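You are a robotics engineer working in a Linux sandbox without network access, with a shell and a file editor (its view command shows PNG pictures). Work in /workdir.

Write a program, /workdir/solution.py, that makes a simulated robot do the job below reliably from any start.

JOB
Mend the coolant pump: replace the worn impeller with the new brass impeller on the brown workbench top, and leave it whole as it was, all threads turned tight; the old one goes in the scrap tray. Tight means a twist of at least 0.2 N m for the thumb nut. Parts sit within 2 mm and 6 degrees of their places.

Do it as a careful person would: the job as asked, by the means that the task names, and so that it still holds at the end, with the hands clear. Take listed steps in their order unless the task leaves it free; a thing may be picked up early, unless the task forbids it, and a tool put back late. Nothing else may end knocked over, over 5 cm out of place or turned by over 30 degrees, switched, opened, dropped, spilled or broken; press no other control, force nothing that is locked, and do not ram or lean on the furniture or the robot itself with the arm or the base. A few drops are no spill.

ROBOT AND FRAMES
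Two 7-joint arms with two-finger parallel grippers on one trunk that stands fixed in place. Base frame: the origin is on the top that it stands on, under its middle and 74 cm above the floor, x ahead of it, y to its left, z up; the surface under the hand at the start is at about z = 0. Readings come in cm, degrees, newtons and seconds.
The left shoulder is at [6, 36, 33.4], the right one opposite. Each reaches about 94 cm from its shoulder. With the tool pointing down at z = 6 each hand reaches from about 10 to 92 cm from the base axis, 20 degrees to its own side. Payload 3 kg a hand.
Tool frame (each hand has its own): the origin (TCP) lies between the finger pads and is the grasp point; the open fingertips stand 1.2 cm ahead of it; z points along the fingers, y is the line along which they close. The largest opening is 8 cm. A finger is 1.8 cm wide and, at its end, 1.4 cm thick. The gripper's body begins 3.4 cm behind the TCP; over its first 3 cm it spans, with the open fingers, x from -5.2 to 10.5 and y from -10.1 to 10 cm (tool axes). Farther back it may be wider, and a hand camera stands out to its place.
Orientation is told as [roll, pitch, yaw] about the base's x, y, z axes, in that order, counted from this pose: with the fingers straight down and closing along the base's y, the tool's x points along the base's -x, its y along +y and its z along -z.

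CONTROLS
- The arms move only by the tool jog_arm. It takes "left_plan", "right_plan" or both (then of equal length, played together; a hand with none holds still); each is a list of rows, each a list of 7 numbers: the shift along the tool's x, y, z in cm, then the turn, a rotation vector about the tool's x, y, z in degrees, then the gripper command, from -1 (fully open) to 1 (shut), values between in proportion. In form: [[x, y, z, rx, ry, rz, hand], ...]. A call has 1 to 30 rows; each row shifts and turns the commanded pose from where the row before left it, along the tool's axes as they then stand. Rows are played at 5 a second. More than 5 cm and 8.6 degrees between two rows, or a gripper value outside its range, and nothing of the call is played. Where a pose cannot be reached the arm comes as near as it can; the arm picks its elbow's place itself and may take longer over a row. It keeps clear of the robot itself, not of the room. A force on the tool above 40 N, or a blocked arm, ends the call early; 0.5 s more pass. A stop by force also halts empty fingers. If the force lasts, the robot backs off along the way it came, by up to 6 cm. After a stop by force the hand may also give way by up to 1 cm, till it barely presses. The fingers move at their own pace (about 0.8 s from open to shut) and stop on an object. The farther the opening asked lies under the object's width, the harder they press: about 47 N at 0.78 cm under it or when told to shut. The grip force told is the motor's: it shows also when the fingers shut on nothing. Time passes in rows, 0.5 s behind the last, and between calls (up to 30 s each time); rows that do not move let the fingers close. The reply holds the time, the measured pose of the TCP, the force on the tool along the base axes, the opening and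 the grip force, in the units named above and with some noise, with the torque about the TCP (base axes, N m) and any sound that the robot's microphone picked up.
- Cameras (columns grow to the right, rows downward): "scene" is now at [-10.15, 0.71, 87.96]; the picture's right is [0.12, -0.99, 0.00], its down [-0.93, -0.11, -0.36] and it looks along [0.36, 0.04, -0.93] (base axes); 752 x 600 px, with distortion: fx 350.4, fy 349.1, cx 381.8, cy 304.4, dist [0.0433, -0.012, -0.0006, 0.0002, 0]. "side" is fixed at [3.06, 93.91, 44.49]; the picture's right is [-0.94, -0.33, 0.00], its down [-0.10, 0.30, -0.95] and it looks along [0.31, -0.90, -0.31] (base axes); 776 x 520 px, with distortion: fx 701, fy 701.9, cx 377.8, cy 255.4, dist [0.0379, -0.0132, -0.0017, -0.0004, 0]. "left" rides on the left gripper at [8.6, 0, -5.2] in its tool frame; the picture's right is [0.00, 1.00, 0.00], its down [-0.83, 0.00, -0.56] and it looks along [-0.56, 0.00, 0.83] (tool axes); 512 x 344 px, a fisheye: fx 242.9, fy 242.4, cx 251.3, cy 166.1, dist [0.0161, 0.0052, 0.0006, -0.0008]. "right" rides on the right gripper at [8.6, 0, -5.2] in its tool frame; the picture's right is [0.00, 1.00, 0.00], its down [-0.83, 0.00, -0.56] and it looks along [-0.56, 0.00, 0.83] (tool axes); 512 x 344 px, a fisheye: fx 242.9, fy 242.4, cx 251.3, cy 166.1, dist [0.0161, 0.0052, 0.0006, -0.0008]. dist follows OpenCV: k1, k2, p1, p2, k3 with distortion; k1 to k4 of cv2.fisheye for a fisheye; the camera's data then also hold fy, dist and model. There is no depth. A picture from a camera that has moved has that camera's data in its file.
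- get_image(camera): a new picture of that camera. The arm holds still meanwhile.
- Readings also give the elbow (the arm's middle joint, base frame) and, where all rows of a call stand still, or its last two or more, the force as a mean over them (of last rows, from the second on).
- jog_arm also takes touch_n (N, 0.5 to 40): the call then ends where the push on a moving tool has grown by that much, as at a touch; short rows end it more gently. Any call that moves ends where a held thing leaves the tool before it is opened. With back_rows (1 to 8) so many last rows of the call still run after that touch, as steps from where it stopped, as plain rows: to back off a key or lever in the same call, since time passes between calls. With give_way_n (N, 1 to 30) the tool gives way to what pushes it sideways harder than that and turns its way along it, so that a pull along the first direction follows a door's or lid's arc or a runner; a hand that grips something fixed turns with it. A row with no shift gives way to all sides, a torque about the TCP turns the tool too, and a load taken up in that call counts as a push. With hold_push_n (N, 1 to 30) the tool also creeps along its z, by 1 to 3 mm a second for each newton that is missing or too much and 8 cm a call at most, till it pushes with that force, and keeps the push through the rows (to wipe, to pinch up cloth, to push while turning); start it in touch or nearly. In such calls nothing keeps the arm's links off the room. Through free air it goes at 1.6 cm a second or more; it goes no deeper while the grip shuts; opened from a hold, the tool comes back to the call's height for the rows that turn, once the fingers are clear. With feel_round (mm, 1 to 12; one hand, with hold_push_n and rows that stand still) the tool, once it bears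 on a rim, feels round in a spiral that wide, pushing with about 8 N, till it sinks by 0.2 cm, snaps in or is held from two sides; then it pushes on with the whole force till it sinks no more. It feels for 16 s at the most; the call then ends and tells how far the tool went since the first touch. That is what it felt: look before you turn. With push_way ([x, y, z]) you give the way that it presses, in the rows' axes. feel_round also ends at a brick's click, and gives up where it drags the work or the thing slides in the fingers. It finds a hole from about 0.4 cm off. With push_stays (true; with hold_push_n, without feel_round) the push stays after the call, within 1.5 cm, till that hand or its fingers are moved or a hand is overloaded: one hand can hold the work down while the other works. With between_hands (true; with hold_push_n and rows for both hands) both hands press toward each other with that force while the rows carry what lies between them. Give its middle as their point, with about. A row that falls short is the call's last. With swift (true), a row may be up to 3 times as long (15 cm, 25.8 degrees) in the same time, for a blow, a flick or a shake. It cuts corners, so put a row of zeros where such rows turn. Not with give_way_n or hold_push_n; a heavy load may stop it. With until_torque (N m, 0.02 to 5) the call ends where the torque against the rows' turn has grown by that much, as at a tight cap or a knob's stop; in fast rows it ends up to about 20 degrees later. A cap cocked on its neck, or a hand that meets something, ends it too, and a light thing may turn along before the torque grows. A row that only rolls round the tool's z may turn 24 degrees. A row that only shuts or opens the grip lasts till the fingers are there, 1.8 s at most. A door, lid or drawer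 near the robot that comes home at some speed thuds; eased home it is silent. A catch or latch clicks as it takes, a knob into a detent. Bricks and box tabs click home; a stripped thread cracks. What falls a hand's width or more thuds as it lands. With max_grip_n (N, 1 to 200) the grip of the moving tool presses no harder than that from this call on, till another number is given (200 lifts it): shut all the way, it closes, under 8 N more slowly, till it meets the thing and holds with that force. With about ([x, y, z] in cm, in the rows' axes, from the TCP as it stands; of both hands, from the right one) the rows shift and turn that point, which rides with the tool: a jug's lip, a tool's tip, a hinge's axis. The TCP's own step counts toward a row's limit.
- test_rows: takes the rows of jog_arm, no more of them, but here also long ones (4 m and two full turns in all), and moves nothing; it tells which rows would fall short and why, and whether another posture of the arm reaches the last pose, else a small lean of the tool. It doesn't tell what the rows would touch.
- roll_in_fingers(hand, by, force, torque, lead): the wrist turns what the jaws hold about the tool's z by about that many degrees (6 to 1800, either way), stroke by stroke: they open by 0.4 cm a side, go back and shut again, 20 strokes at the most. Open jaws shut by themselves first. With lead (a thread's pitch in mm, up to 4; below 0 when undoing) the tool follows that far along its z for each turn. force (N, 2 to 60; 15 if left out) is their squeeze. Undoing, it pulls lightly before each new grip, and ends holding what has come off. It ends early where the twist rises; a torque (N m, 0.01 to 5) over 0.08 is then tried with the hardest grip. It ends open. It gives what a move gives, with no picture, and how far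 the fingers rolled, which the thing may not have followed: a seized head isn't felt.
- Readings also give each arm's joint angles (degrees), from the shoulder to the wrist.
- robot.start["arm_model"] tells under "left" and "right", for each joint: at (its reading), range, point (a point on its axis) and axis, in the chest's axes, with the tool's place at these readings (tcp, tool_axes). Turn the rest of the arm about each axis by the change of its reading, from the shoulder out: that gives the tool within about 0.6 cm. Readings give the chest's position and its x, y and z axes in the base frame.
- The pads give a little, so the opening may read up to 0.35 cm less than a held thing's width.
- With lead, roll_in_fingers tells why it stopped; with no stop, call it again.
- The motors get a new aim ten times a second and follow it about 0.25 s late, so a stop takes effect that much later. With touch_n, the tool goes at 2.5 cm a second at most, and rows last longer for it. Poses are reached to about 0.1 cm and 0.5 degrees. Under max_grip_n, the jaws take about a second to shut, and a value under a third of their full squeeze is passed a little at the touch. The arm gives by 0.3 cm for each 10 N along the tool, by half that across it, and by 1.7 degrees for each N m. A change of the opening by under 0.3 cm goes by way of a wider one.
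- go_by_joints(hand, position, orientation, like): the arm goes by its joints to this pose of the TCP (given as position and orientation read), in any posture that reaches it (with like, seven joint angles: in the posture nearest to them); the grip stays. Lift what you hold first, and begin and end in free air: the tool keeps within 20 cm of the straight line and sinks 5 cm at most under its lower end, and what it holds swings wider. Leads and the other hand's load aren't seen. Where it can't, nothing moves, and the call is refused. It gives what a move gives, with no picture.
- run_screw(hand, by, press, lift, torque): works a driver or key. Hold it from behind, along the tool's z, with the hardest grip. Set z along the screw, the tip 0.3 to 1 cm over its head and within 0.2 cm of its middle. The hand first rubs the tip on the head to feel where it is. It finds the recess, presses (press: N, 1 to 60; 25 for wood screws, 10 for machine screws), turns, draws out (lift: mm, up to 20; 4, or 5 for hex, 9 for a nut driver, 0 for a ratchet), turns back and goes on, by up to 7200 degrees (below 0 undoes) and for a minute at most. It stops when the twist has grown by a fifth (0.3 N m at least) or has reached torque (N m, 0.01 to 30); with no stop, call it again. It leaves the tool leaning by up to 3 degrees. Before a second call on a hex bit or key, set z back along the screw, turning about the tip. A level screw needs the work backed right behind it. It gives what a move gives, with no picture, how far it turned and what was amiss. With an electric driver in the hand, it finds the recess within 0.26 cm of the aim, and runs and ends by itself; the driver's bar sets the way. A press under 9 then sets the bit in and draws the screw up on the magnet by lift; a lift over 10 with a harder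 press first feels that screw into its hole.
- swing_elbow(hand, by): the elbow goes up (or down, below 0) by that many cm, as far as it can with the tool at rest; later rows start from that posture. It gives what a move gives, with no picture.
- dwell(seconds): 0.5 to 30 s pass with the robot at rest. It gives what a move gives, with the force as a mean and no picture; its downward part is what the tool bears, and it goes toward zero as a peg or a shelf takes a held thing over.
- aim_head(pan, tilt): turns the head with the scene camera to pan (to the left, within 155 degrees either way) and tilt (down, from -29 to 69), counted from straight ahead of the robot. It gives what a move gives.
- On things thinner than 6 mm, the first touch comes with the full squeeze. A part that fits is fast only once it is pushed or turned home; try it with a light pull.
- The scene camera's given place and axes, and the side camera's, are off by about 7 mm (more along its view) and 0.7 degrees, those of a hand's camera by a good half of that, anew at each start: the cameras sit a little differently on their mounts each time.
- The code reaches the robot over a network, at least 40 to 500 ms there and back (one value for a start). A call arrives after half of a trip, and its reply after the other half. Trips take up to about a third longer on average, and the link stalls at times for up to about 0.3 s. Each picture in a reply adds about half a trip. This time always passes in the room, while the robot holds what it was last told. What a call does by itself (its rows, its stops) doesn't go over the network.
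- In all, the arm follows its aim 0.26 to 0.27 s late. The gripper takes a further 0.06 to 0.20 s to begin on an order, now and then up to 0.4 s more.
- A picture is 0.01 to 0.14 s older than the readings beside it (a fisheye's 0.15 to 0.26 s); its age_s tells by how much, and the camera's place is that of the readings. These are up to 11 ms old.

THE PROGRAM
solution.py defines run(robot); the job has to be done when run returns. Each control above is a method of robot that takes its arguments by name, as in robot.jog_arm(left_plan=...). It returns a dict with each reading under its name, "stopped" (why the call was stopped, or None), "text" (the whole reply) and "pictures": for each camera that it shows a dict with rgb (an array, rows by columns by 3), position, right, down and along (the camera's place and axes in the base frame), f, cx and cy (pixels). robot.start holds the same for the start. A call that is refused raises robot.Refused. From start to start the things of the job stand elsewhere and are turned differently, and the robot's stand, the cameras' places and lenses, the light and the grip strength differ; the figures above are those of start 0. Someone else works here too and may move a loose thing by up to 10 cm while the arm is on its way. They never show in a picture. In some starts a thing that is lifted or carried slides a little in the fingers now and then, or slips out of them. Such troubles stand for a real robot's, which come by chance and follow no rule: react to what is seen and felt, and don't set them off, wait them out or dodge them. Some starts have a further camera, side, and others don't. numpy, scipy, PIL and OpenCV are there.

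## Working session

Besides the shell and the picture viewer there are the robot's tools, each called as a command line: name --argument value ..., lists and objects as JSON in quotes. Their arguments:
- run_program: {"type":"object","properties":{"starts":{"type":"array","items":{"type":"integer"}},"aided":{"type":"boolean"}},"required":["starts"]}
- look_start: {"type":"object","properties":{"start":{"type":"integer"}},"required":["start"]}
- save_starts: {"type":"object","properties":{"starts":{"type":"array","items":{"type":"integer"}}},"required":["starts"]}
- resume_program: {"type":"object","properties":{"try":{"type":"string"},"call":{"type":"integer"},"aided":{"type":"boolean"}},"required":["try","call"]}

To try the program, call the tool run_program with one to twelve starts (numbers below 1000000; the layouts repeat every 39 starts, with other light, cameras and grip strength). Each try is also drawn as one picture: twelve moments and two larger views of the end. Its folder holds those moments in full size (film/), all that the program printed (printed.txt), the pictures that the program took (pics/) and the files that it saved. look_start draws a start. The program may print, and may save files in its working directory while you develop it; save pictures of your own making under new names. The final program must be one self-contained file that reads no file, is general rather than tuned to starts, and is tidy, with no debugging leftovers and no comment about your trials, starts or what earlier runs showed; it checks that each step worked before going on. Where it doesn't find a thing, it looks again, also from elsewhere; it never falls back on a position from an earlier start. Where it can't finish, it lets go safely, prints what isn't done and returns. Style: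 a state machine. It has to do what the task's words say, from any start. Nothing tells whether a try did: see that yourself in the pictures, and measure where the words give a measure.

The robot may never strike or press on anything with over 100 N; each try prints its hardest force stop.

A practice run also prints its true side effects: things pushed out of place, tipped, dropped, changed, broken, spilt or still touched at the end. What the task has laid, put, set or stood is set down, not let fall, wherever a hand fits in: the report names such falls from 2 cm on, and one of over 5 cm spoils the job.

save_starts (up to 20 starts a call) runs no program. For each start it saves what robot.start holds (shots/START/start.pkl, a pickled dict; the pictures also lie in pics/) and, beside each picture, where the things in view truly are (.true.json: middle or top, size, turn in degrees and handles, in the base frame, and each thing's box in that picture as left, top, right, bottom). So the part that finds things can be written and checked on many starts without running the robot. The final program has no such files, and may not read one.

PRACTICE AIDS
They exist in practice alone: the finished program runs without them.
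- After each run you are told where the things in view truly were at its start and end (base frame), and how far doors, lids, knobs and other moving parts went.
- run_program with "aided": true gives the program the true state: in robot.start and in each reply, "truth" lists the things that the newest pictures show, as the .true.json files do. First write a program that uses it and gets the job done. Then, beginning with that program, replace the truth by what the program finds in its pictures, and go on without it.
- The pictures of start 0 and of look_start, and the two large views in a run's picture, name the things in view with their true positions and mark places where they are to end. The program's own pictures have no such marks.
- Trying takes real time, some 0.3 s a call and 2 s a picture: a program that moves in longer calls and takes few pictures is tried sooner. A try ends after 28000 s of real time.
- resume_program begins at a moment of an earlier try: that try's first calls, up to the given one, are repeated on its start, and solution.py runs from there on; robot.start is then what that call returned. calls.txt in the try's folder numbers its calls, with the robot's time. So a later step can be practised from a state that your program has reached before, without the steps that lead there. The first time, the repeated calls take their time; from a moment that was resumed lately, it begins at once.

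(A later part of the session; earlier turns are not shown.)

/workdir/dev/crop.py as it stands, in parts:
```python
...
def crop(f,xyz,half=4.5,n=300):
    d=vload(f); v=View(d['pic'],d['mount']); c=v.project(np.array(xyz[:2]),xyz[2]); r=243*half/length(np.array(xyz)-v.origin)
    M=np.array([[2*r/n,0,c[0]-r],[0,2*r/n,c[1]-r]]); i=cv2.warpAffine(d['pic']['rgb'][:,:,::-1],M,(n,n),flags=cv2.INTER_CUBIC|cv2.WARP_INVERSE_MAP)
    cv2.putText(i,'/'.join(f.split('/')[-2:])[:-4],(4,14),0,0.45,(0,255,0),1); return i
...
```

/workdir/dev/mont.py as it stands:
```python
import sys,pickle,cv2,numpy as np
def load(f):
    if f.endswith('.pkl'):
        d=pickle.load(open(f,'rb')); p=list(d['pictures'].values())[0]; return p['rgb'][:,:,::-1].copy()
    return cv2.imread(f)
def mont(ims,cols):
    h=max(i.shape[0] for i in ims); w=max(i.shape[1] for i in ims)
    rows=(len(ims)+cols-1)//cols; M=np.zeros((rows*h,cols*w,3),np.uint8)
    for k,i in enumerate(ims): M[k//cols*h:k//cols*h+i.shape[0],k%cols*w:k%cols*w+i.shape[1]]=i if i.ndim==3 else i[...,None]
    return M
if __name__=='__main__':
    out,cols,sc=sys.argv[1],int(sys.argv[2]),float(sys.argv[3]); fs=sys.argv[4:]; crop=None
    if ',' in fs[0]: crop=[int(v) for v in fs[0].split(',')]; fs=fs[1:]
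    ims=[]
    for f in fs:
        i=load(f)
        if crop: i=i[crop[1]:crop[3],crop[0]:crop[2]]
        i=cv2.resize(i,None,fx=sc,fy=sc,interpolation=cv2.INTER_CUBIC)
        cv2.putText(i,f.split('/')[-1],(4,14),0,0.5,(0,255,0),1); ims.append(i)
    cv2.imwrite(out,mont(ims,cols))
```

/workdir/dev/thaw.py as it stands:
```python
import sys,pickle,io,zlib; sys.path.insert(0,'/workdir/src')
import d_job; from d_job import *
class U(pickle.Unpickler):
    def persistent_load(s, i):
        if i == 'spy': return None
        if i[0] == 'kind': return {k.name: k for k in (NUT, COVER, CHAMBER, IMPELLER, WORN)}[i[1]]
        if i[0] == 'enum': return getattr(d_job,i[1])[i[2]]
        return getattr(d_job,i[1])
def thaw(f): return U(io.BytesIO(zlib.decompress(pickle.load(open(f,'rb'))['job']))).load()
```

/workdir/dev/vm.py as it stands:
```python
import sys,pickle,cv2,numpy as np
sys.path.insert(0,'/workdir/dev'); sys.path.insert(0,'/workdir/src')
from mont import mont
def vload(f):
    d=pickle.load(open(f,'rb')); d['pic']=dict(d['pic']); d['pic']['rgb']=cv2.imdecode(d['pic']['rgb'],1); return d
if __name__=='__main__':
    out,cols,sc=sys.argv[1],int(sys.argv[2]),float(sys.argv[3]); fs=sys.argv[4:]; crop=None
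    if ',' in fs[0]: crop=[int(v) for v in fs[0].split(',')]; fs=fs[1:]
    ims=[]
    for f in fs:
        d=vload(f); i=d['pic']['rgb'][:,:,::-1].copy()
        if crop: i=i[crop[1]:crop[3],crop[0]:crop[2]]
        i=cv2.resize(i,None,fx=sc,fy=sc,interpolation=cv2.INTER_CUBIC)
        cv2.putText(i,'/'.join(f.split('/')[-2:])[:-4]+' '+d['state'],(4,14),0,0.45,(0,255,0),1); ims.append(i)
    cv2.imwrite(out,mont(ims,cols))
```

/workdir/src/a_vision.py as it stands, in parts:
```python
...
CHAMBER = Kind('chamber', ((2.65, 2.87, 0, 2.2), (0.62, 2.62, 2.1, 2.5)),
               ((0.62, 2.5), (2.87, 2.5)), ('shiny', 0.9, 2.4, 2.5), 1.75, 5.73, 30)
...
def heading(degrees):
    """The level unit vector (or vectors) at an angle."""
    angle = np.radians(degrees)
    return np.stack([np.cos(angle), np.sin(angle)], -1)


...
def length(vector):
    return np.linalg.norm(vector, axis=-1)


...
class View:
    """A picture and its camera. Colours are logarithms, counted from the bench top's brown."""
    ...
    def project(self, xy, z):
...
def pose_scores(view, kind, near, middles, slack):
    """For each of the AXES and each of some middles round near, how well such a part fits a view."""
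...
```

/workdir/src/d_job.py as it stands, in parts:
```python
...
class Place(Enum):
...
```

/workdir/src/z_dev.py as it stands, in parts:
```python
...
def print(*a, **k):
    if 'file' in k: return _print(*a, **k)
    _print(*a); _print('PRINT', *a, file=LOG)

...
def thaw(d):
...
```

```bash
cd /workdir; grep -n "^==\|^PRINT\|^SIGHT\|^TAKE" runs/033_start13/log.txt | sed 's/np.float64//' | awk '!/SIGHT/ || $3>0.3' | sed -n 14,34p | cut -c1-170; sed -n 225,246p runs/033_start13/log.txt | cut -c1-200; sed -n 365,380p runs/033_start13/log.txt | cut -c1-200; cd dev; python vm.py ../my/a.png 4 0.8 ../runs/033_start13/v02{21,25,29,34,38,42,53,57,61,66,70,74}.pkl ../runs/033_start13/v0319.pkl 2>&1 | tail -1; ls ../runs/033_start13/v02*
```

```text
207:== PARK impeller call 189 t 375.9 cpu 2
218:== LIFT_OFF chamber call 198 t 391.8 cpu 2
226:PRINT lift_off: the part has left the fingers
227:== SEARCH chamber call 205 t 407.6 cpu 2
240:SIGHT 217 1.33 [18.56 -5.57  2.52] 0 lug 0 true ([18.0, -5.1, 1.3], 0, -10.0, 'err', (1.42))
241:SIGHT 217 1.07 [ 22.78 -19.47   2.71] 20 lug 117 true ([22.5, -20.0, 3.5], 0, -86.0, 'err', (0.99))
242:SIGHT 217 0.34 [27.3  -5.79  2.52] 30 lug 37 true ([18.0, -5.1, 1.3], 0, -10.0, 'err', (9.4))
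243:SIGHT 217 0.41 [0.51 4.27 2.78] 130 lug 180 true ([18.0, -5.1, 1.3], 0, -10.0, 'err', (19.9))
258:SIGHT 230 0.49 [17.12 -5.93  0.55] 40 lug 0 true ([18.0, -5.1, 1.3], 0, -10.0, 'err', (1.42))
271:SIGHT 242 1.05 [ 22.42 -20.19   2.71] 0 lug 81 true ([22.5, -20.0, 3.5], 0, -86.0, 'err', (0.82))
272:== RETRIEVE chamber call 242 t 474.2 cpu 20
279:TAKE left [  22.49  -20.15    3.88 -104.9    -9.9     0.  ] [0.15 0.   1.17] [-0.17  0.   -0.99] 5.74
281:PRINT retrieve: the part has left the fingers
282:== SEARCH chamber call 249 t 492.3 cpu 21
295:SIGHT 261 1.32 [18.59 -5.51  2.52] 0 lug 0 true ([18.0, -5.1, 1.3], 0, -10.0, 'err', (1.42))
296:SIGHT 261 1.08 [ 22.81 -19.95   2.53] 10 lug 96 true ([22.5, -20.0, 3.5], 0, -87.0, 'err', (1.02))
297:SIGHT 261 0.36 [-1.19  5.33  2.82] 130 lug 180 true ([18.0, -5.1, 1.3], 0, -10.0, 'err', (21.9))
299:SIGHT 261 0.34 [ 22.36 -19.51   6.53] 160 lug 81 true ([22.5, -20.0, 3.5], 0, -87.0, 'err', (3.07))
313:SIGHT 274 0.57 [17.7  -6.23  0.55] 40 lug 0 true ([18.0, -5.1, 1.3], 0, -10.0, 'err', (1.39))
314:== RETRIEVE chamber call 274 t 541.2 cpu 37
322:TAKE left [  17.67   -5.99    1.58 -104.9     9.7     0.1 ] [-0.39  0.    0.98] [ 0.76 -0.03 -0.65] 5.74
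  205 t407.6 jog_8  [22.37, -19.96, 8.43] [0.1, 0.2, -125.1] F [-0.2, -0.6, 0.4] Tz 0.01 gap 0.0 33.1 el [21, 17, 56] STOP stopped in row 8 (left hand): the held t 
PRINT lift_off: the part has left the fingers
== SEARCH chamber call 205 t 407.6 cpu 2
  206 test 6 None
  207 t413.5 jog_25  [22.4, -20.0, 29.95] [-0.1, 0.0, 144.3] F [0.0, -0.1, 0.5] Tz 0.02 gap 0.0 32.8 el [15, 26, 63]  
  208 t414.3 jog_1  [22.4, -20.01, 29.96] [-0.1, 0.0, 144.3] F [-0.06, 0.19, 0.26] Tz 0.0 gap 0.0 32.8 el [15, 26, 63]  
  209 image left
  210 test 3 None
  211 t418.2 jog_14  [22.35, -20.04, 29.98] [-0.1, -0.3, -136.1] F [-0.1, 1.2, -0.7] Tz -0.04 gap 0.0 32.7 el [13, 25, 63]  
  212 t419.1 jog_1  [22.36, -20.04, 29.98] [-0.1, -0.3, -136.1] F [0.07, 0.0, -0.53] Tz 0.0 gap 0.0 32.8 el [13, 25, 63]  
  213 image left
  214 test 4 None
  215 t423.1 jog_15  [22.4, -20.05, 30.0] [0.2, -0.3, -55.5] F [0.3, -0.7, -0.9] Tz -0.04 gap 0.0 33.2 el [13, 25, 63]  
  216 t424.0 jog_1  [22.42, -20.03, 30.02] [0.2, -0.3, -55.5] F [-0.25, -0.07, 0.14] Tz 0.0 gap 0.0 33.0 el [13, 25, 63]  
  217 image left
SIGHT 217 1.33 [18.56 -5.57  2.52] 0 lug 0 true ([18.0, -5.1, 1.3], 0, -10.0, 'err', np.float64(1.42))
SIGHT 217 1.07 [ 22.78 -19.47   2.71] 20 lug 117 true ([22.5, -20.0, 3.5], 0, -86.0, 'err', np.float64(0.99))
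SIGHT 217 0.34 [27.3  -5.79  2.52] 30 lug 37 true ([18.0, -5.1, 1.3], 0, -10.0, 'err', np.float64(9.4))
SIGHT 217 0.41 [0.51 4.27 2.78] 130 lug 180 true ([18.0, -5.1, 1.3], 0, -10.0, 'err', np.float64(19.9))
SIGHT 217 0.23 [-1.53  5.22  2.63] 130 lug 180 true ([18.0, -5.1, 1.3], 0, -10.0, 'err', np.float64(22.13))
  218 test 7 None
  219 t444.0 jog_30  [18.39, -5.58, 15.21] [-0.1, -0.3, 141.8] F [0.5, 0.9, -0.5] Tz -0.01 gap 0.0 33.2 el [8, 28, 65]  
== INSPECT impeller call 315 t 633.0 cpu 58
  316 test 6 None
  317 t640.8 jog_20  [20.05, -23.52, 13.51] [-0.4, 0.1, -124.9] F [0.3, -0.1, 0.5] Tz -0.01 gap 7.15 0.0 el [15, 16, 58]  
  318 t641.6 jog_1  [20.08, -23.5, 13.48] [-0.4, 0.1, -124.9] F [-0.2, 0.09, 0.1] Tz -0.01 gap 7.15 0.0 el [15, 16, 58]  
  319 image left
== LIFT_OFF worn impeller call 319 t 641.6 cpu 58
  320 test 2 None
  321 t643.9 jog_6  [22.47, -19.99, 13.54] [0.1, 0.2, -124.9] F [-0.1, 0.2, 0.0] Tz 0.0 gap 7.15 0.1 el [15, 18, 59]  
  322 t645.1 jog_1  [22.47, -19.98, 13.53] [0.2, -0.3, -124.9] F [-0.35, 0.4, 0.26] Tz -0.03 gap 3.23 0.2 el [15, 18, 59]  
  323 t649.3 jog_16 touch=4 [22.45, -20.02, 5.93] [0.0, 0.2, -124.9] F [0.2, 0.1, 1.1] Tz -0.04 gap 3.23 0.0 el [17, 15, 56] STOP stopped in row 16 (left hand): the force 
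PRINT lift_off: something is in the way
== LIFT_OFF worn impeller call 323 t 649.3 cpu 58
  324 test 2 None
  325 t651.3 jog_6  [22.47, -19.97, 13.46] [0.1, 0.2, -124.9] F [-0.2, -0.3, -0.4] Tz -0.02 gap 3.23 0.0 el [15, 18, 59]  
  326 t655.5 jog_16 touch=4 [22.39, -20.11, 5.95] [0.0, 0.0, -124.8] F [-0.4, 0.2, 0.9] Tz 0.02 gap 3.23 0.1 el [17, 15, 56] STOP stopped in row 16 (left hand): the force 
PRINT lift_off: something is in the way
FileNotFoundError: [Errno 2] No such file or directory: '../runs/033_start13/v0221.pkl'
../runs/033_start13/v0209.pkl
../runs/033_start13/v0213.pkl
../runs/033_start13/v0217.pkl
../runs/033_start13/v0222.pkl
../runs/033_start13/v0226.pkl
../runs/033_start13/v0230.pkl
../runs/033_start13/v0234.pkl
../runs/033_start13/v0238.pkl
../runs/033_start13/v0242.pkl
../runs/033_start13/v0253.pkl
../runs/033_start13/v0257.pkl
../runs/033_start13/v0261.pkl
../runs/033_start13/v0266.pkl
../runs/033_start13/v0270.pkl
../runs/033_start13/v0274.pkl
../runs/033_start13/v0295.pkl
../runs/033_start13/v0299.pkl
```

```bash
cd /workdir/dev; cat > t29.py <<'E'
from t22 import *
r='/workdir/runs/033_start13'; j=thaw(r+'/s0205.pkl'); j.part.place=Place.LOST
ims=[]
for ns in ((234,238,242),(209,213,217)):
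    V=[View(d['pic'],d['mount']) for d in (vload(f"{r}/v{n:04d}.pkl") for n in ns)]
    near=np.array([22.5,-20,3.5]); M=near+np.outer(np.arange(-1.6,1.7,0.18),[0,0,1])
    for v in V: print(np.round(next(pose_scores(v,CHAMBER,near,M,0)),2))
    for n,v in zip(ns,V):
        im=crop(f"{r}/v{n:04d}.pkl",near,6,500); c=v.project(near[:2],near[2]); rr=243*6/length(near-v.origin)
        if n%8==2:
          for rad,z in ((2.87,4.4),(2.87,2.2),(2.62,4.7),(0.62,4.7)):
            for p in v.project(near[:2]+rad*heading(np.arange(0,360,15)),z): cv2.circle(im,tuple(((p-c+rr)/(2*rr)*500).round().astype(int).tolist()),1,(0,0,255),-1)
        ims.append(im)
cv2.imwrite('/workdir/my/a.png',mont(ims,3))
E
python t29.py
```

```text
[ 0.31  0.74  0.91  1.23  1.23  1.23  1.15  1.05  1.12  1.12  1.12  0.67
  0.59  0.49  0.49  0.14 -0.06 -0.08 -0.08]
[ 0.16  0.61  1.13  1.13  1.13  1.48  1.48  1.48  1.18  1.18  1.18  0.67
  0.67  0.43  0.37  0.37 -0.21 -0.21 -0.47]
[ 0.55  0.55  0.55  0.92  1.25  1.3   1.3   1.3   1.16  1.16  1.16  0.61
  0.61  0.53  0.39  0.21  0.21  0.21 -0.19]
[0.87 0.87 0.8  0.8  0.8  0.8  0.84 0.65 0.65 0.65 0.65 0.65 0.3  0.3
 0.3  0.3  0.08 0.08 0.08]
[0.79 1.09 1.09 1.09 1.09 1.09 1.09 1.03 1.03 1.03 1.03 1.03 0.71 0.71
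 0.71 0.71 0.71 0.28 0.28]
[0.77 0.77 0.95 0.95 0.95 0.95 0.87 0.95 0.95 0.95 0.95 0.95 0.65 0.65
 0.65 0.65 0.56 0.56 0.31]
```

View /workdir/my/a.png

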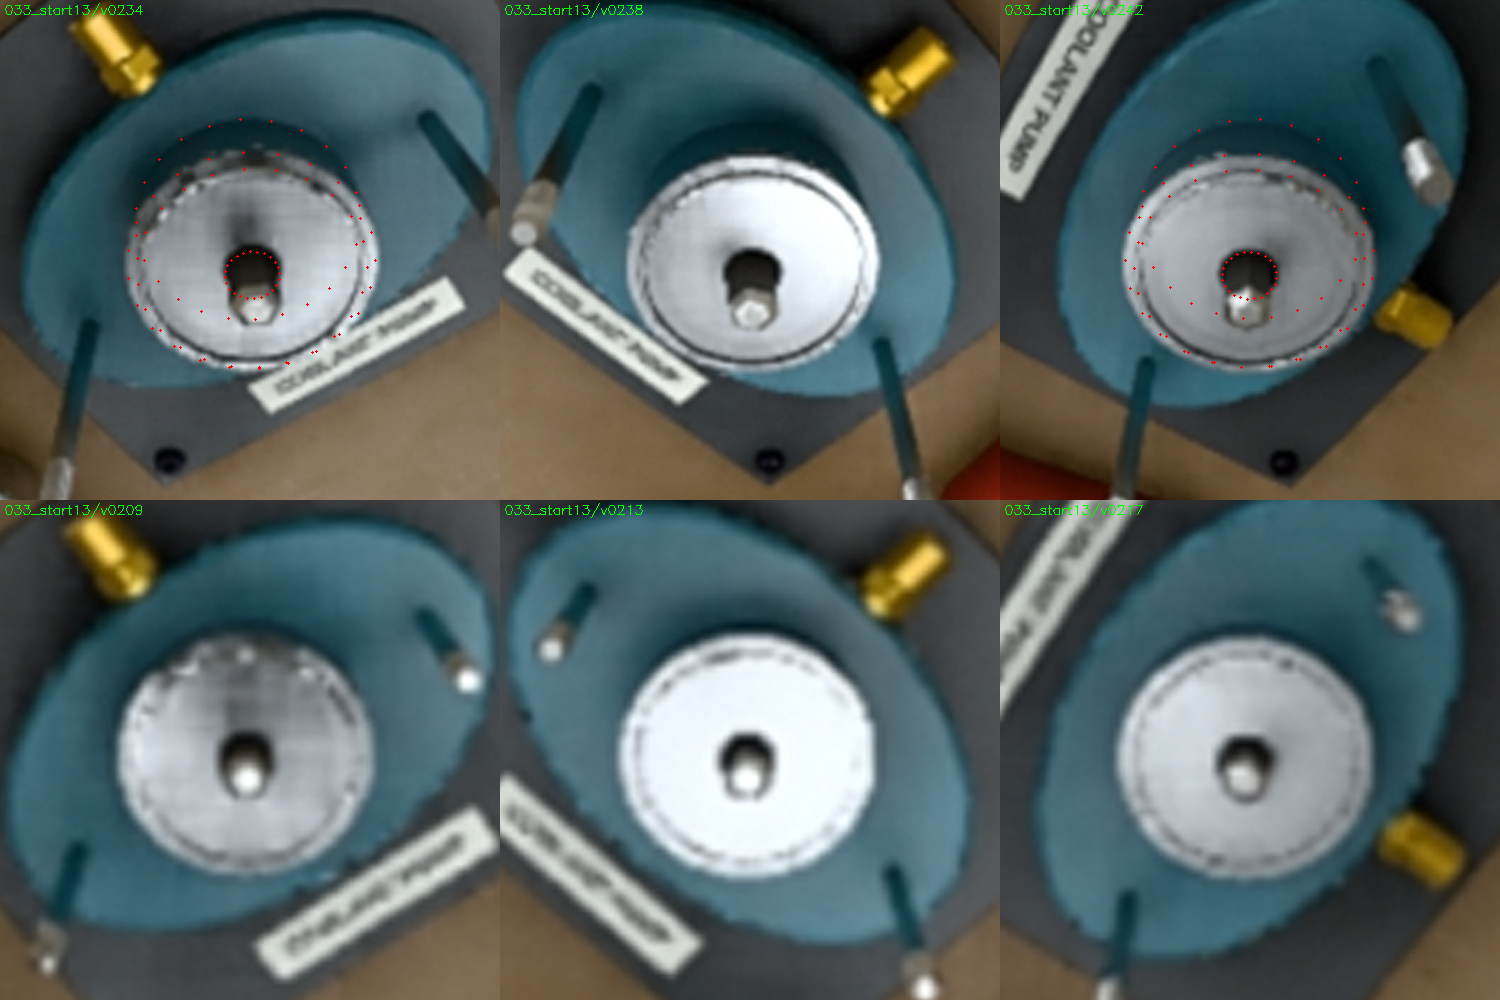

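```bash
cd /workdir; grep -n "above its seat" -B16 -A2 runs/033_start29/log.txt | cut -c1-190;  grep -n "above its seat" -B14 runs/033_start36/log.txt | cut -c1-190
```

```text
459-  400 t776.6 jog_1  [26.05, -10.14, 13.46] [-0.1, 0.1, -135.1] F [-0.25, -0.21, 0.06] Tz 0.03 gap 7.06 0.1 el [23, 28, 60]  
460-  401 t781.1 jog_19 touch=4 [26.05, -10.04, 4.11] [-0.1, 0.1, -134.6] F [-1.3, 0.6, -0.1] Tz -0.01 gap 7.06 0.0 el [27, 24, 55]  
461-  402 t782.0 jog_1  [26.0, -10.12, 4.12] [-0.1, 0.1, -134.6] F [0.1, -0.9, -0.4] Tz -0.01 gap 7.06 0.0 el [27, 24, 55]  
462-  403 t784.6 jog_9 touch=4 [26.09, -10.15, 1.76] [0.0, -0.3, -134.6] F [0.0, -0.3, 1.0] Tz -0.02 gap 7.06 0.0 el [28, 23, 53]  
463-  404 t786.4 jog_1 max_g=60 [26.05, -10.15, 1.78] [0.0, -0.3, -134.8] F [0.06, -0.04, 0.25] Tz 0.02 gap 5.62 46.0 el [28, 23, 53]  
464-== FIT cover call 404 t 786.4 cpu 42
465-  405 test 4 None
466-  406 t790.6 jog_16  [22.42, -24.89, 13.42] [0.2, -0.1, -90.3] F [-0.5, -0.6, -2.0] Tz 0.01 gap 5.62 45.5 el [22, 17, 55]  
467-  407 t792.3 jog_5 touch=4 [22.45, -24.98, 11.52] [0.2, -0.1, -90.3] F [-0.1, 0.2, -1.3] Tz 0.01 gap 5.62 45.8 el [23, 17, 53]  
468-  408 t795.5 jog_14 touch=4 [22.51, -25.01, 8.92] [-0.1, 0.1, -89.6] F [1.3, 0.3, 3.7] Tz 0.01 gap 3.3 46.2 el [24, 16, 52] STOP stopped in row 13 (left hand): the force 
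469-  409 t797.5 jog_6 hold_=7 [22.51, -25.01, 8.91] [-0.1, 0.1, -89.7] F [0.63, 1.96, 5.4] Tz -0.03 gap 3.29 46.5 el [24, 16, 52]  
470-  410 t799.2 jog_12 hold_=7 until=0.08 [22.49, -24.94, 8.93] [0.0, 0.0, -89.6] F [0.9, -0.2, 0.2] Tz -0.01 gap 3.29 45.8 el [23, 16, 52] STOP stopped in row 6 (left hand): the torque 
471-  411 t801.1 jog_6 hold_=7 [22.49, -24.95, 8.93] [0.0, 0.0, -89.6] F [-0.46, 0.94, 5.17] Tz 0.03 gap 3.29 46.1 el [23, 16, 52]  
472-  412 t804.2 jog_12 hold_=7 until=0.08 [22.49, -24.93, 8.93] [0.0, 0.0, -91.3] F [-0.8, 0.4, -0.7] Tz 0.0 gap 3.29 45.7 el [23, 16, 52] STOP stopped in row 9 (left hand): the torque 
473-  413 t806.1 jog_6 hold_=7 [22.5, -24.95, 8.93] [0.0, 0.0, -91.3] F [-0.77, 0.59, 4.91] Tz 0.0 gap 3.29 46.0 el [23, 16, 52]  
474-  414 t807.6 jog_4  [22.49, -24.9, 10.55] [0.0, 0.0, -91.1] F [2.1, -1.6, -1.7] Tz 0.13 gap 3.29 45.7 el [23, 16, 53]  
475:PRINT fit: the cover stays 0.5 cm above its seat
476-== STAND_UP cover call 414 t 807.6 cpu 42
477-  415 test 3 None
293-  263 t474.2 jog_8 touch=4 [35.17, -15.02, 1.73] [0.0, 0.0, 165.0] F [-0.1, 0.3, 0.1] Tz -0.02 gap 7.07 0.1 el [29, 20, 51]  
294-  264 t475.9 jog_1 max_g=60 [35.17, -15.02, 1.73] [-0.2, 0.0, 165.0] F [0.09, 0.01, 0.33] Tz -0.01 gap 5.78 38.3 el [29, 20, 51]  
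295-== FIT chamber call 264 t 475.9 cpu 3
296-  265 test 4 None
297-  266 t480.3 jog_19  [22.52, -19.97, 13.43] [0.4, 0.1, -125.0] F [-0.1, 0.5, -1.4] Tz -0.03 gap 5.78 37.9 el [19, 19, 58]  
298-  267 t483.9 jog_15 touch=4 [22.49, -19.99, 6.42] [-0.1, -0.1, -125.0] F [-0.2, 0.5, -1.9] Tz -0.03 gap 5.77 38.2 el [21, 16, 55]  
299-  268 t484.7 jog_1  [22.52, -19.98, 6.44] [-0.1, -0.1, -125.0] F [-0.5, -1.5, -0.6] Tz 0.01 gap 5.77 37.5 el [21, 16, 55]  
300-  269 t487.1 jog_11 touch=4 [22.55, -19.92, 4.65] [0.0, -0.1, -125.0] F [0.7, 0.0, 0.3] Tz -0.03 gap 5.77 38.4 el [21, 16, 54] STOP stopped in row 9 (left hand): the force  
301-  270 t488.9 jog_6 hold_=7 [22.59, -19.91, 4.65] [0.0, -0.1, -125.0] F [-0.85, 0.23, 5.39] Tz -0.05 gap 5.77 37.6 el [21, 16, 54]  
302-  271 t493.5 jog_12 hold_=7 until=0.08 [22.58, -19.88, 4.64] [0.1, 0.1, -115.8] F [-1.0, -1.2, 6.9] Tz 0.05 gap 5.77 38.3 el [21, 15, 54]  
303-  272 t495.2 jog_6 hold_=7 [22.58, -19.88, 4.64] [0.1, 0.1, -115.8] F [-0.88, 1.21, 5.81] Tz -0.02 gap 5.77 37.8 el [21, 15, 54]  
304-  273 t496.4 jog_12 hold_=7 until=0.08 [22.57, -19.87, 4.64] [0.1, 0.0, -118.1] F [-0.8, 0.0, 1.5] Tz -0.04 gap 5.77 38.5 el [21, 16, 54] STOP stopped in row 3 (left hand): the torque 
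305-  274 t498.2 jog_6 hold_=7 [22.62, -19.9, 4.64] [0.1, 0.0, -118.1] F [-0.18, 0.75, 5.75] Tz 0.04 gap 5.77 37.5 el [21, 16, 54]  
306-  275 t499.6 jog_4  [22.6, -19.79, 6.35] [0.0, 0.1, -118.1] F [0.1, -1.3, 0.0] Tz 0.01 gap 5.77 38.4 el [20, 16, 55]  
307:PRINT fit: the chamber stays 0.7 cm above its seat
--
357-  315 t575.0 jog_8 touch=4 [35.61, -7.92, 1.78] [0.2, 0.0, -90.6] F [-0.1, 0.0, -0.4] Tz -0.04 gap 7.16 0.0 el [22, 19, 56]  
358-  316 t576.7 jog_1 max_g=60 [35.6, -7.91, 1.81] [0.1, -0.4, -90.6] F [0.23, 0.14, 0.51] Tz 0.02 gap 5.77 38.3 el [23, 19, 56]  
359-== FIT chamber call 316 t 576.7 cpu 21
360-  317 test 3 None
361-  318 t580.3 jog_15  [22.43, -20.09, 13.44] [0.0, -0.2, -124.6] F [0.5, -0.1, -1.1] Tz -0.02 gap 5.77 38.0 el [17, 18, 59]  
362-  319 t583.9 jog_15 touch=4 [22.59, -19.77, 6.36] [-0.1, 0.3, -125.1] F [-0.3, 0.3, -1.5] Tz 0.01 gap 5.77 38.1 el [18, 15, 56]  
363-  320 t584.7 jog_1  [22.54, -19.86, 6.35] [-0.1, 0.3, -125.1] F [-0.2, 0.4, -1.7] Tz 0.0 gap 5.77 37.8 el [18, 16, 56]  
364-  321 t587.5 jog_11 touch=4 [22.61, -19.9, 4.31] [0.0, -0.2, -125.1] F [-0.5, 1.2, -0.2] Tz 0.01 gap 5.77 38.1 el [19, 15, 55] STOP stopped in row 11 (left hand): the force 
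365-  322 t589.1 jog_5 hold_=7 [22.63, -19.89, 4.31] [0.1, -0.2, -125.1] F [-1.51, 0.89, 5.23] Tz -0.01 gap 5.77 38.3 el [19, 15, 55]  
366-  323 t592.1 jog_12 hold_=7 until=0.08 [22.63, -19.83, 4.29] [0.1, -0.7, -115.9] F [0.2, -1.6, 4.4] Tz -0.05 gap 5.77 37.7 el [18, 14, 54]  
367-  324 t593.7 jog_5 hold_=7 [22.62, -19.86, 4.3] [0.0, -0.7, -115.8] F [-0.1, 0.25, 5.71] Tz 0.01 gap 5.77 37.6 el [18, 15, 55]  
368-  325 t595.0 jog_12 hold_=7 until=0.08 [22.65, -19.86, 4.31] [-0.2, -0.6, -118.9] F [-1.2, 0.6, 0.1] Tz -0.05 gap 5.77 38.1 el [19, 15, 55] STOP stopped in row 3 (left hand): the torque 
369-  326 t596.6 jog_5 hold_=7 [22.63, -19.83, 4.29] [0.1, -0.8, -118.8] F [-0.84, 1.15, 4.13] Tz 0.03 gap 5.77 37.7 el [19, 15, 55]  
370-  327 t598.0 jog_4  [22.52, -19.86, 6.0] [0.1, -0.7, -118.8] F [-0.2, 0.3, -1.9] Tz 0.01 gap 5.77 37.9 el [18, 15, 56]  
371:PRINT fit: the chamber stays 0.3 cm above its seat
```

```bash
cd /workdir; awk '/== TIGHTEN/{f=1} f' runs/033_start29/log.txt | grep "until\|==\|PRINT\|touch" | cut -c1-170 | head -70
```

```text
== TIGHTEN None call 598 t 1202.0 cpu 74
  601 t1206.6 jog_5 touch=4 [22.29, -30.11, 11.24] [-0.2, 0.0, -119.0] F [0.2, -0.4, 0.1] Tz -0.01 gap 3.55 0.0 el [19, 13, 52]  
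  603 t1209.6 jog_6 touch=4 [22.45, -30.17, 9.67] [0.2, 0.1, -119.0] F [-0.9, -0.6, -0.8] Tz -0.03 gap 3.55 0.1 el [20, 12, 51]  
  605 t1215.2 jog_17 until=0.08 [22.53, -30.22, 9.76] [-0.2, 0.1, 157.2] F [0.2, -1.2, 0.5] Tz -0.05 gap 2.59 45.8 el [24, 13, 49]  
  607 t1222.0 jog_17 until=0.08 [22.55, -30.23, 9.63] [0.1, 0.2, 156.9] F [1.9, -1.5, -0.1] Tz -0.03 gap 2.55 46.4 el [23, 13, 49]  
  609 t1229.1 jog_17 until=0.08 [22.56, -30.22, 9.8] [0.0, 0.0, 157.1] F [0.4, 0.4, 0.8] Tz -0.03 gap 2.55 46.6 el [23, 13, 49]  
  611 t1236.2 jog_17 until=0.08 [22.51, -30.21, 9.6] [-0.2, 0.0, 157.4] F [-0.7, 0.7, 0.4] Tz 0.05 gap 2.59 45.7 el [23, 13, 49]  
  613 t1243.4 jog_17 until=0.08 [22.59, -30.23, 9.69] [-0.1, 0.0, 157.1] F [1.5, -5.8, -0.5] Tz 0.08 gap 2.58 45.9 el [23, 13, 49]  
  615 t1247.8 jog_17 until=0.08 [22.5, -30.18, 9.6] [-0.2, 0.0, -125.7] F [-0.3, 0.6, 0.9] Tz 0.0 gap 2.58 46.1 el [20, 12, 51] STOP stopped in row 3 (left hand): the tor
  619 t1253.2 jog_5 touch=4 [22.54, -19.87, 11.25] [-0.2, 0.0, -125.7] F [0.3, -0.2, 0.7] Tz -0.02 gap 3.58 0.0 el [19, 18, 58]  
  621 t1256.0 jog_6 touch=4 [22.49, -19.74, 9.76] [-0.1, 0.0, -125.7] F [-0.1, 0.0, -0.2] Tz 0.05 gap 3.58 0.1 el [19, 18, 57]  
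  623 t1267.6 jog_30 until=0.08 [22.5, -19.81, 9.71] [-0.1, 0.0, -124.8] F [-0.3, 0.1, 0.5] Tz -0.03 gap 2.58 46.1 el [20, 18, 57] STOP stopped in row 30 (left hand): the
  627 t1273.5 jog_5 touch=4 [22.47, -30.32, 11.1] [-0.1, 0.0, -124.8] F [-0.2, -0.5, 0.0] Tz 0.0 gap 3.57 0.1 el [20, 12, 51]  
  629 t1276.3 jog_6 touch=4 [22.48, -30.06, 9.57] [-0.1, 0.0, -124.8] F [-0.1, 0.2, 0.3] Tz -0.04 gap 3.57 0.0 el [20, 12, 51]  
  631 t1279.6 jog_30 until=0.32 [22.61, -30.05, 9.72] [0.3, -0.1, -123.6] F [-0.5, 0.1, 0.4] Tz -0.11 gap 2.61 45.8 el [20, 12, 51] STOP stopped in row 4 (left hand): the
  635 t1285.1 jog_5 touch=4 [22.66, -19.7, 11.27] [-0.2, -0.1, -123.5] F [0.2, -0.6, -0.2] Tz -0.01 gap 3.61 0.0 el [19, 18, 58]  
  637 t1287.9 jog_6 touch=4 [22.46, -19.89, 9.74] [0.3, 0.0, -123.6] F [0.9, 0.4, 0.5] Tz -0.03 gap 3.61 0.0 el [20, 18, 57]  
  639 t1298.0 jog_30 until=0.32 [22.5, -19.83, 9.65] [-0.1, -0.3, -38.9] F [-0.9, -0.6, 1.0] Tz 0.14 gap 2.58 46.5 el [16, 17, 58]  
  641 t1307.2 jog_30 until=0.32 [22.55, -19.85, 9.71] [-0.1, -0.2, -39.8] F [-0.4, -0.9, -0.2] Tz 0.19 gap 2.57 45.9 el [16, 17, 58]  
  643 t1319.1 jog_30 until=0.32 [22.51, -19.82, 9.59] [0.1, -0.1, -38.9] F [1.0, -1.7, -0.1] Tz 0.27 gap 2.63 46.2 el [16, 17, 58]  
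  645 t1323.2 jog_30 until=0.32 [22.45, -19.81, 9.71] [0.0, -0.1, 18.2] F [0.8, -1.0, 0.4] Tz -0.15 gap 2.58 46.0 el [13, 16, 58] STOP stopped in row 3 (left hand): the t
  649 t1331.5 jog_5 touch=4 [22.49, -30.19, 11.11] [-0.1, 0.0, -118.8] F [-0.8, 1.1, -0.4] Tz 0.04 gap 3.58 0.1 el [19, 12, 52]  
  650 t1333.2 jog_5 touch=4 [22.6, -30.22, 9.77] [-0.1, 0.0, -119.2] F [0.2, 0.7, -0.3] Tz -0.02 gap 3.58 0.1 el [20, 12, 51]  
  652 t1339.2 jog_30 until=0.27 [22.5, -30.22, 9.59] [0.1, 0.0, -139.5] F [1.2, 0.0, -0.3] Tz -0.18 gap 2.56 45.5 el [20, 12, 50] STOP stopped in row 11 (left hand): the 
PRINT tighten: a thumb nut still turned
== TIGHTEN None call 653 t 1340.9 cpu 74
  656 t1343.9 jog_5 touch=4 [22.56, -30.12, 11.32] [0.0, 0.0, -139.2] F [-0.2, 0.1, 0.4] Tz 0.01 gap 3.57 0.0 el [20, 13, 51]  
  658 t1346.6 jog_5 touch=4 [22.4, -30.13, 9.71] [0.0, 0.0, -139.2] F [0.7, 0.7, 0.1] Tz -0.03 gap 3.57 0.1 el [20, 12, 50]  
  660 t1349.5 jog_17 until=0.08 [22.54, -30.16, 9.69] [0.0, -0.1, -119.6] F [1.2, -0.4, 0.6] Tz -0.18 gap 2.6 46.2 el [20, 12, 51] STOP stopped in row 2 (left hand): the 
  664 t1355.0 jog_5 touch=4 [22.46, -19.9, 11.13] [0.0, -0.1, -119.0] F [-0.1, 0.1, -0.2] Tz 0.02 gap 3.59 0.0 el [19, 18, 58]  
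  666 t1357.9 jog_6 touch=4 [22.47, -19.69, 9.65] [-0.1, 0.5, -119.0] F [-0.4, -0.6, -0.2] Tz 0.02 gap 3.59 0.0 el [19, 18, 57]  
  668 t1362.2 jog_30 until=0.08 [22.51, -19.79, 9.74] [0.1, -0.1, 19.4] F [1.5, -1.8, 0.1] Tz -0.2 gap 2.58 45.7 el [13, 16, 58] STOP stopped in row 2 (left hand): the to
  672 t1370.5 jog_5 touch=4 [22.41, -30.21, 11.17] [-0.1, -0.3, -118.9] F [0.0, -0.3, 0.0] Tz -0.01 gap 3.58 0.1 el [20, 12, 52]  
  675 t1374.3 jog_6 touch=4 [22.51, -30.11, 9.63] [-0.1, 0.3, -118.8] F [0.4, 0.4, -0.2] Tz -0.02 gap 3.58 0.1 el [20, 12, 51]  
  677 t1377.0 jog_30 until=0.32 [22.54, -30.13, 9.74] [0.0, 0.0, -120.6] F [0.2, -1.5, -0.3] Tz -0.07 gap 2.64 46.3 el [19, 12, 51] STOP stopped in row 3 (left hand): the
  681 t1383.2 jog_5 touch=4 [22.59, -19.89, 11.08] [-0.1, 0.0, -120.5] F [-0.2, -0.3, 0.3] Tz 0.02 gap 3.59 0.1 el [19, 18, 57]  
  683 t1386.1 jog_6 touch=4 [22.47, -19.74, 9.66] [-0.1, 0.0, -120.5] F [-0.2, 0.0, -0.9] Tz 0.04 gap 3.59 0.0 el [19, 18, 57]  
  685 t1390.8 jog_30 until=0.32 [22.54, -19.8, 9.72] [-0.3, 0.0, 17.1] F [0.1, -3.0, 0.7] Tz -0.11 gap 2.58 46.0 el [13, 16, 58] STOP stopped in row 3 (left hand): the to
  689 t1399.4 jog_5 touch=4 [22.48, -30.14, 11.29] [0.0, 0.0, -118.8] F [-0.3, -0.3, 0.2] Tz -0.02 gap 3.58 0.0 el [19, 12, 52]  
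  690 t1401.3 jog_6 touch=4 [22.49, -30.17, 9.6] [0.0, 0.0, -118.8] F [0.2, 0.7, -0.2] Tz 0.04 gap 3.58 0.1 el [19, 12, 51]  
  692 t1404.0 jog_30 until=0.27 [22.51, -30.2, 9.62] [0.0, 0.0, -120.2] F [0.2, -2.1, 0.9] Tz -0.06 gap 2.6 45.9 el [19, 12, 51] STOP stopped in row 3 (left hand): the to
  696 t1410.5 jog_11 touch=4 [22.45, -30.22, 10.68] [0.0, 0.0, -120.1] F [0.0, -0.3, 1.1] Tz -0.03 gap 1.01 0.0 el [19, 12, 51] STOP stopped in row 9 (left hand): the for
  701 t1417.3 jog_5 touch=4 [22.42, -19.78, 11.1] [0.0, 0.0, -120.1] F [0.9, 0.6, 0.3] Tz 0.0 gap 3.6 0.0 el [19, 18, 58]  
  702 t1419.0 jog_5 touch=4 [22.55, -19.87, 9.71] [0.0, 0.0, -120.0] F [-0.1, -0.8, -0.1] Tz -0.01 gap 3.6 0.1 el [19, 18, 57]  
  704 t1426.0 jog_30 until=0.27 [22.55, -19.8, 9.63] [0.0, -0.3, 0.8] F [-0.4, 2.9, 2.0] Tz -0.06 gap 2.59 45.4 el [14, 16, 58] STOP stopped in row 11 (left hand): the to
PRINT tighten: a thumb nut still turned
== TIGHTEN None call 705 t 1427.1 cpu 74
  708 t1433.7 jog_5 touch=4 [22.46, -30.1, 11.1] [0.0, 0.0, -118.7] F [-0.8, 0.0, 0.1] Tz 0.02 gap 3.57 0.1 el [19, 12, 52]  
  709 t1435.5 jog_5 touch=4 [22.51, -30.17, 9.68] [0.0, 0.0, -119.2] F [0.1, 0.6, -0.3] Tz -0.01 gap 3.57 0.2 el [19, 12, 51]  
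  711 t1437.9 jog_17 until=0.08 [22.52, -30.17, 9.63] [0.0, -0.1, -119.1] F [-0.2, 0.6, 1.1] Tz -0.3 gap 2.6 45.6 el [19, 12, 51] STOP stopped in row 2 (left hand): the t
  715 t1443.3 jog_5 touch=4 [22.64, -19.87, 11.15] [0.0, 0.0, -118.4] F [0.2, 0.6, 0.1] Tz 0.0 gap 3.61 0.0 el [18, 18, 58]  
  717 t1446.1 jog_6 touch=4 [22.49, -19.68, 9.63] [0.0, 0.0, -118.5] F [-0.1, 0.0, -0.2] Tz 0.02 gap 3.61 0.0 el [19, 18, 57]  
  719 t1450.4 jog_30 until=0.08 [22.48, -19.8, 9.66] [0.0, 0.0, 20.4] F [0.4, -1.8, 0.0] Tz -0.19 gap 2.6 45.9 el [13, 16, 58] STOP stopped in row 2 (left hand): the torq
  723 t1458.7 jog_5 touch=4 [22.36, -30.1, 10.94] [-0.1, 0.0, -118.8] F [0.4, -0.8, -0.2] Tz 0.01 gap 3.59 0.1 el [19, 12, 52]  
  725 t1461.6 jog_6 touch=4 [22.49, -30.16, 9.77] [0.2, 0.0, -119.0] F [-0.5, -0.2, -0.5] Tz -0.02 gap 3.59 0.1 el [19, 12, 51]  
  727 t1464.2 jog_30 until=0.32 [22.52, -30.17, 9.66] [0.1, 0.0, -120.4] F [-1.2, 1.1, 0.5] Tz -0.16 gap 2.62 45.4 el [19, 12, 51] STOP stopped in row 3 (left hand): the 
  731 t1470.1 jog_5 touch=4 [22.56, -19.79, 11.02] [0.1, 0.0, -120.3] F [-0.1, -0.3, 0.5] Tz 0.0 gap 3.61 0.1 el [18, 18, 58]  
  732 t1471.9 jog_5 touch=4 [22.47, -19.76, 9.82] [0.1, 0.0, -120.3] F [-0.2, 1.1, 0.1] Tz 0.01 gap 3.61 0.1 el [19, 18, 57]  
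  734 t1476.1 jog_30 until=0.32 [22.39, -19.84, 9.65] [0.0, 0.2, 19.6] F [1.1, -2.7, 0.3] Tz -0.17 gap 2.59 45.7 el [13, 16, 58] STOP stopped in row 3 (left hand): the to
  738 t1484.5 jog_5 touch=4 [22.46, -30.13, 11.25] [0.3, 0.0, -119.0] F [0.5, -0.3, 0.5] Tz 0.02 gap 3.62 0.1 el [19, 12, 52]  
  739 t1486.4 jog_6 touch=4 [22.62, -30.23, 9.69] [0.0, -0.1, -118.7] F [0.2, 0.5, 0.2] Tz -0.01 gap 3.62 0.1 el [19, 12, 51]  
  741 t1489.2 jog_30 until=0.27 [22.53, -30.15, 9.56] [-0.1, 0.0, -119.6] F [0.4, -0.3, 0.4] Tz -0.06 gap 2.6 45.8 el [19, 12, 51] STOP stopped in row 2 (left hand): the 
  745 t1495.7 jog_10 touch=4 [22.5, -30.21, 10.67] [-0.1, 0.0, -119.5] F [-0.3, 0.2, 0.9] Tz -0.01 gap 1.01 0.1 el [19, 12, 51] STOP stopped in row 9 (left hand): the for
  750 t1502.7 jog_5 touch=4 [22.61, -19.7, 11.12] [-0.1, 0.0, -119.5] F [-0.2, 0.9, 0.1] Tz -0.03 gap 3.6 0.0 el [18, 18, 58]  
  752 t1505.4 jog_5 touch=4 [22.59, -19.74, 9.68] [-0.1, 0.0, -119.5] F [-0.7, 0.0, 0.1] Tz -0.01 gap 3.6 0.1 el [19, 18, 57]  
  754 t1509.6 jog_30 until=0.27 [22.58, -19.77, 9.69] [-0.1, 0.1, 20.0] F [0.7, -3.1, -0.2] Tz -0.17 gap 2.59 46.4 el [13, 16, 58] STOP stopped in row 3 (left hand): the 
  758 t1515.8 jog_11 touch=4 [22.63, -19.72, 10.74] [-0.1, 0.1, 20.1] F [-0.5, 0.3, 0.3] Tz -0.02 gap 1.01 0.1 el [12, 16, 58] STOP stopped in row 9 (left hand): the forc
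== PICK worn impeller call 766 t 1536.1 cpu 74
  775 t1550.8 jog_21 touch=4 [21.91, 7.71, 3.33] [0.0, 0.0, -29.7] F [1.2, 0.1, 0.5] Tz -0.01 gap 3.23 0.0 el [14, -18, 59]  
  777 t1553.2 jog_4 touch=4 [21.85, 7.87, 2.25] [0.0, 0.0, -29.7] F [-0.3, -0.6, 0.2] Tz 0.03 gap 3.23 0.0 el [14, -16, 59]  
```

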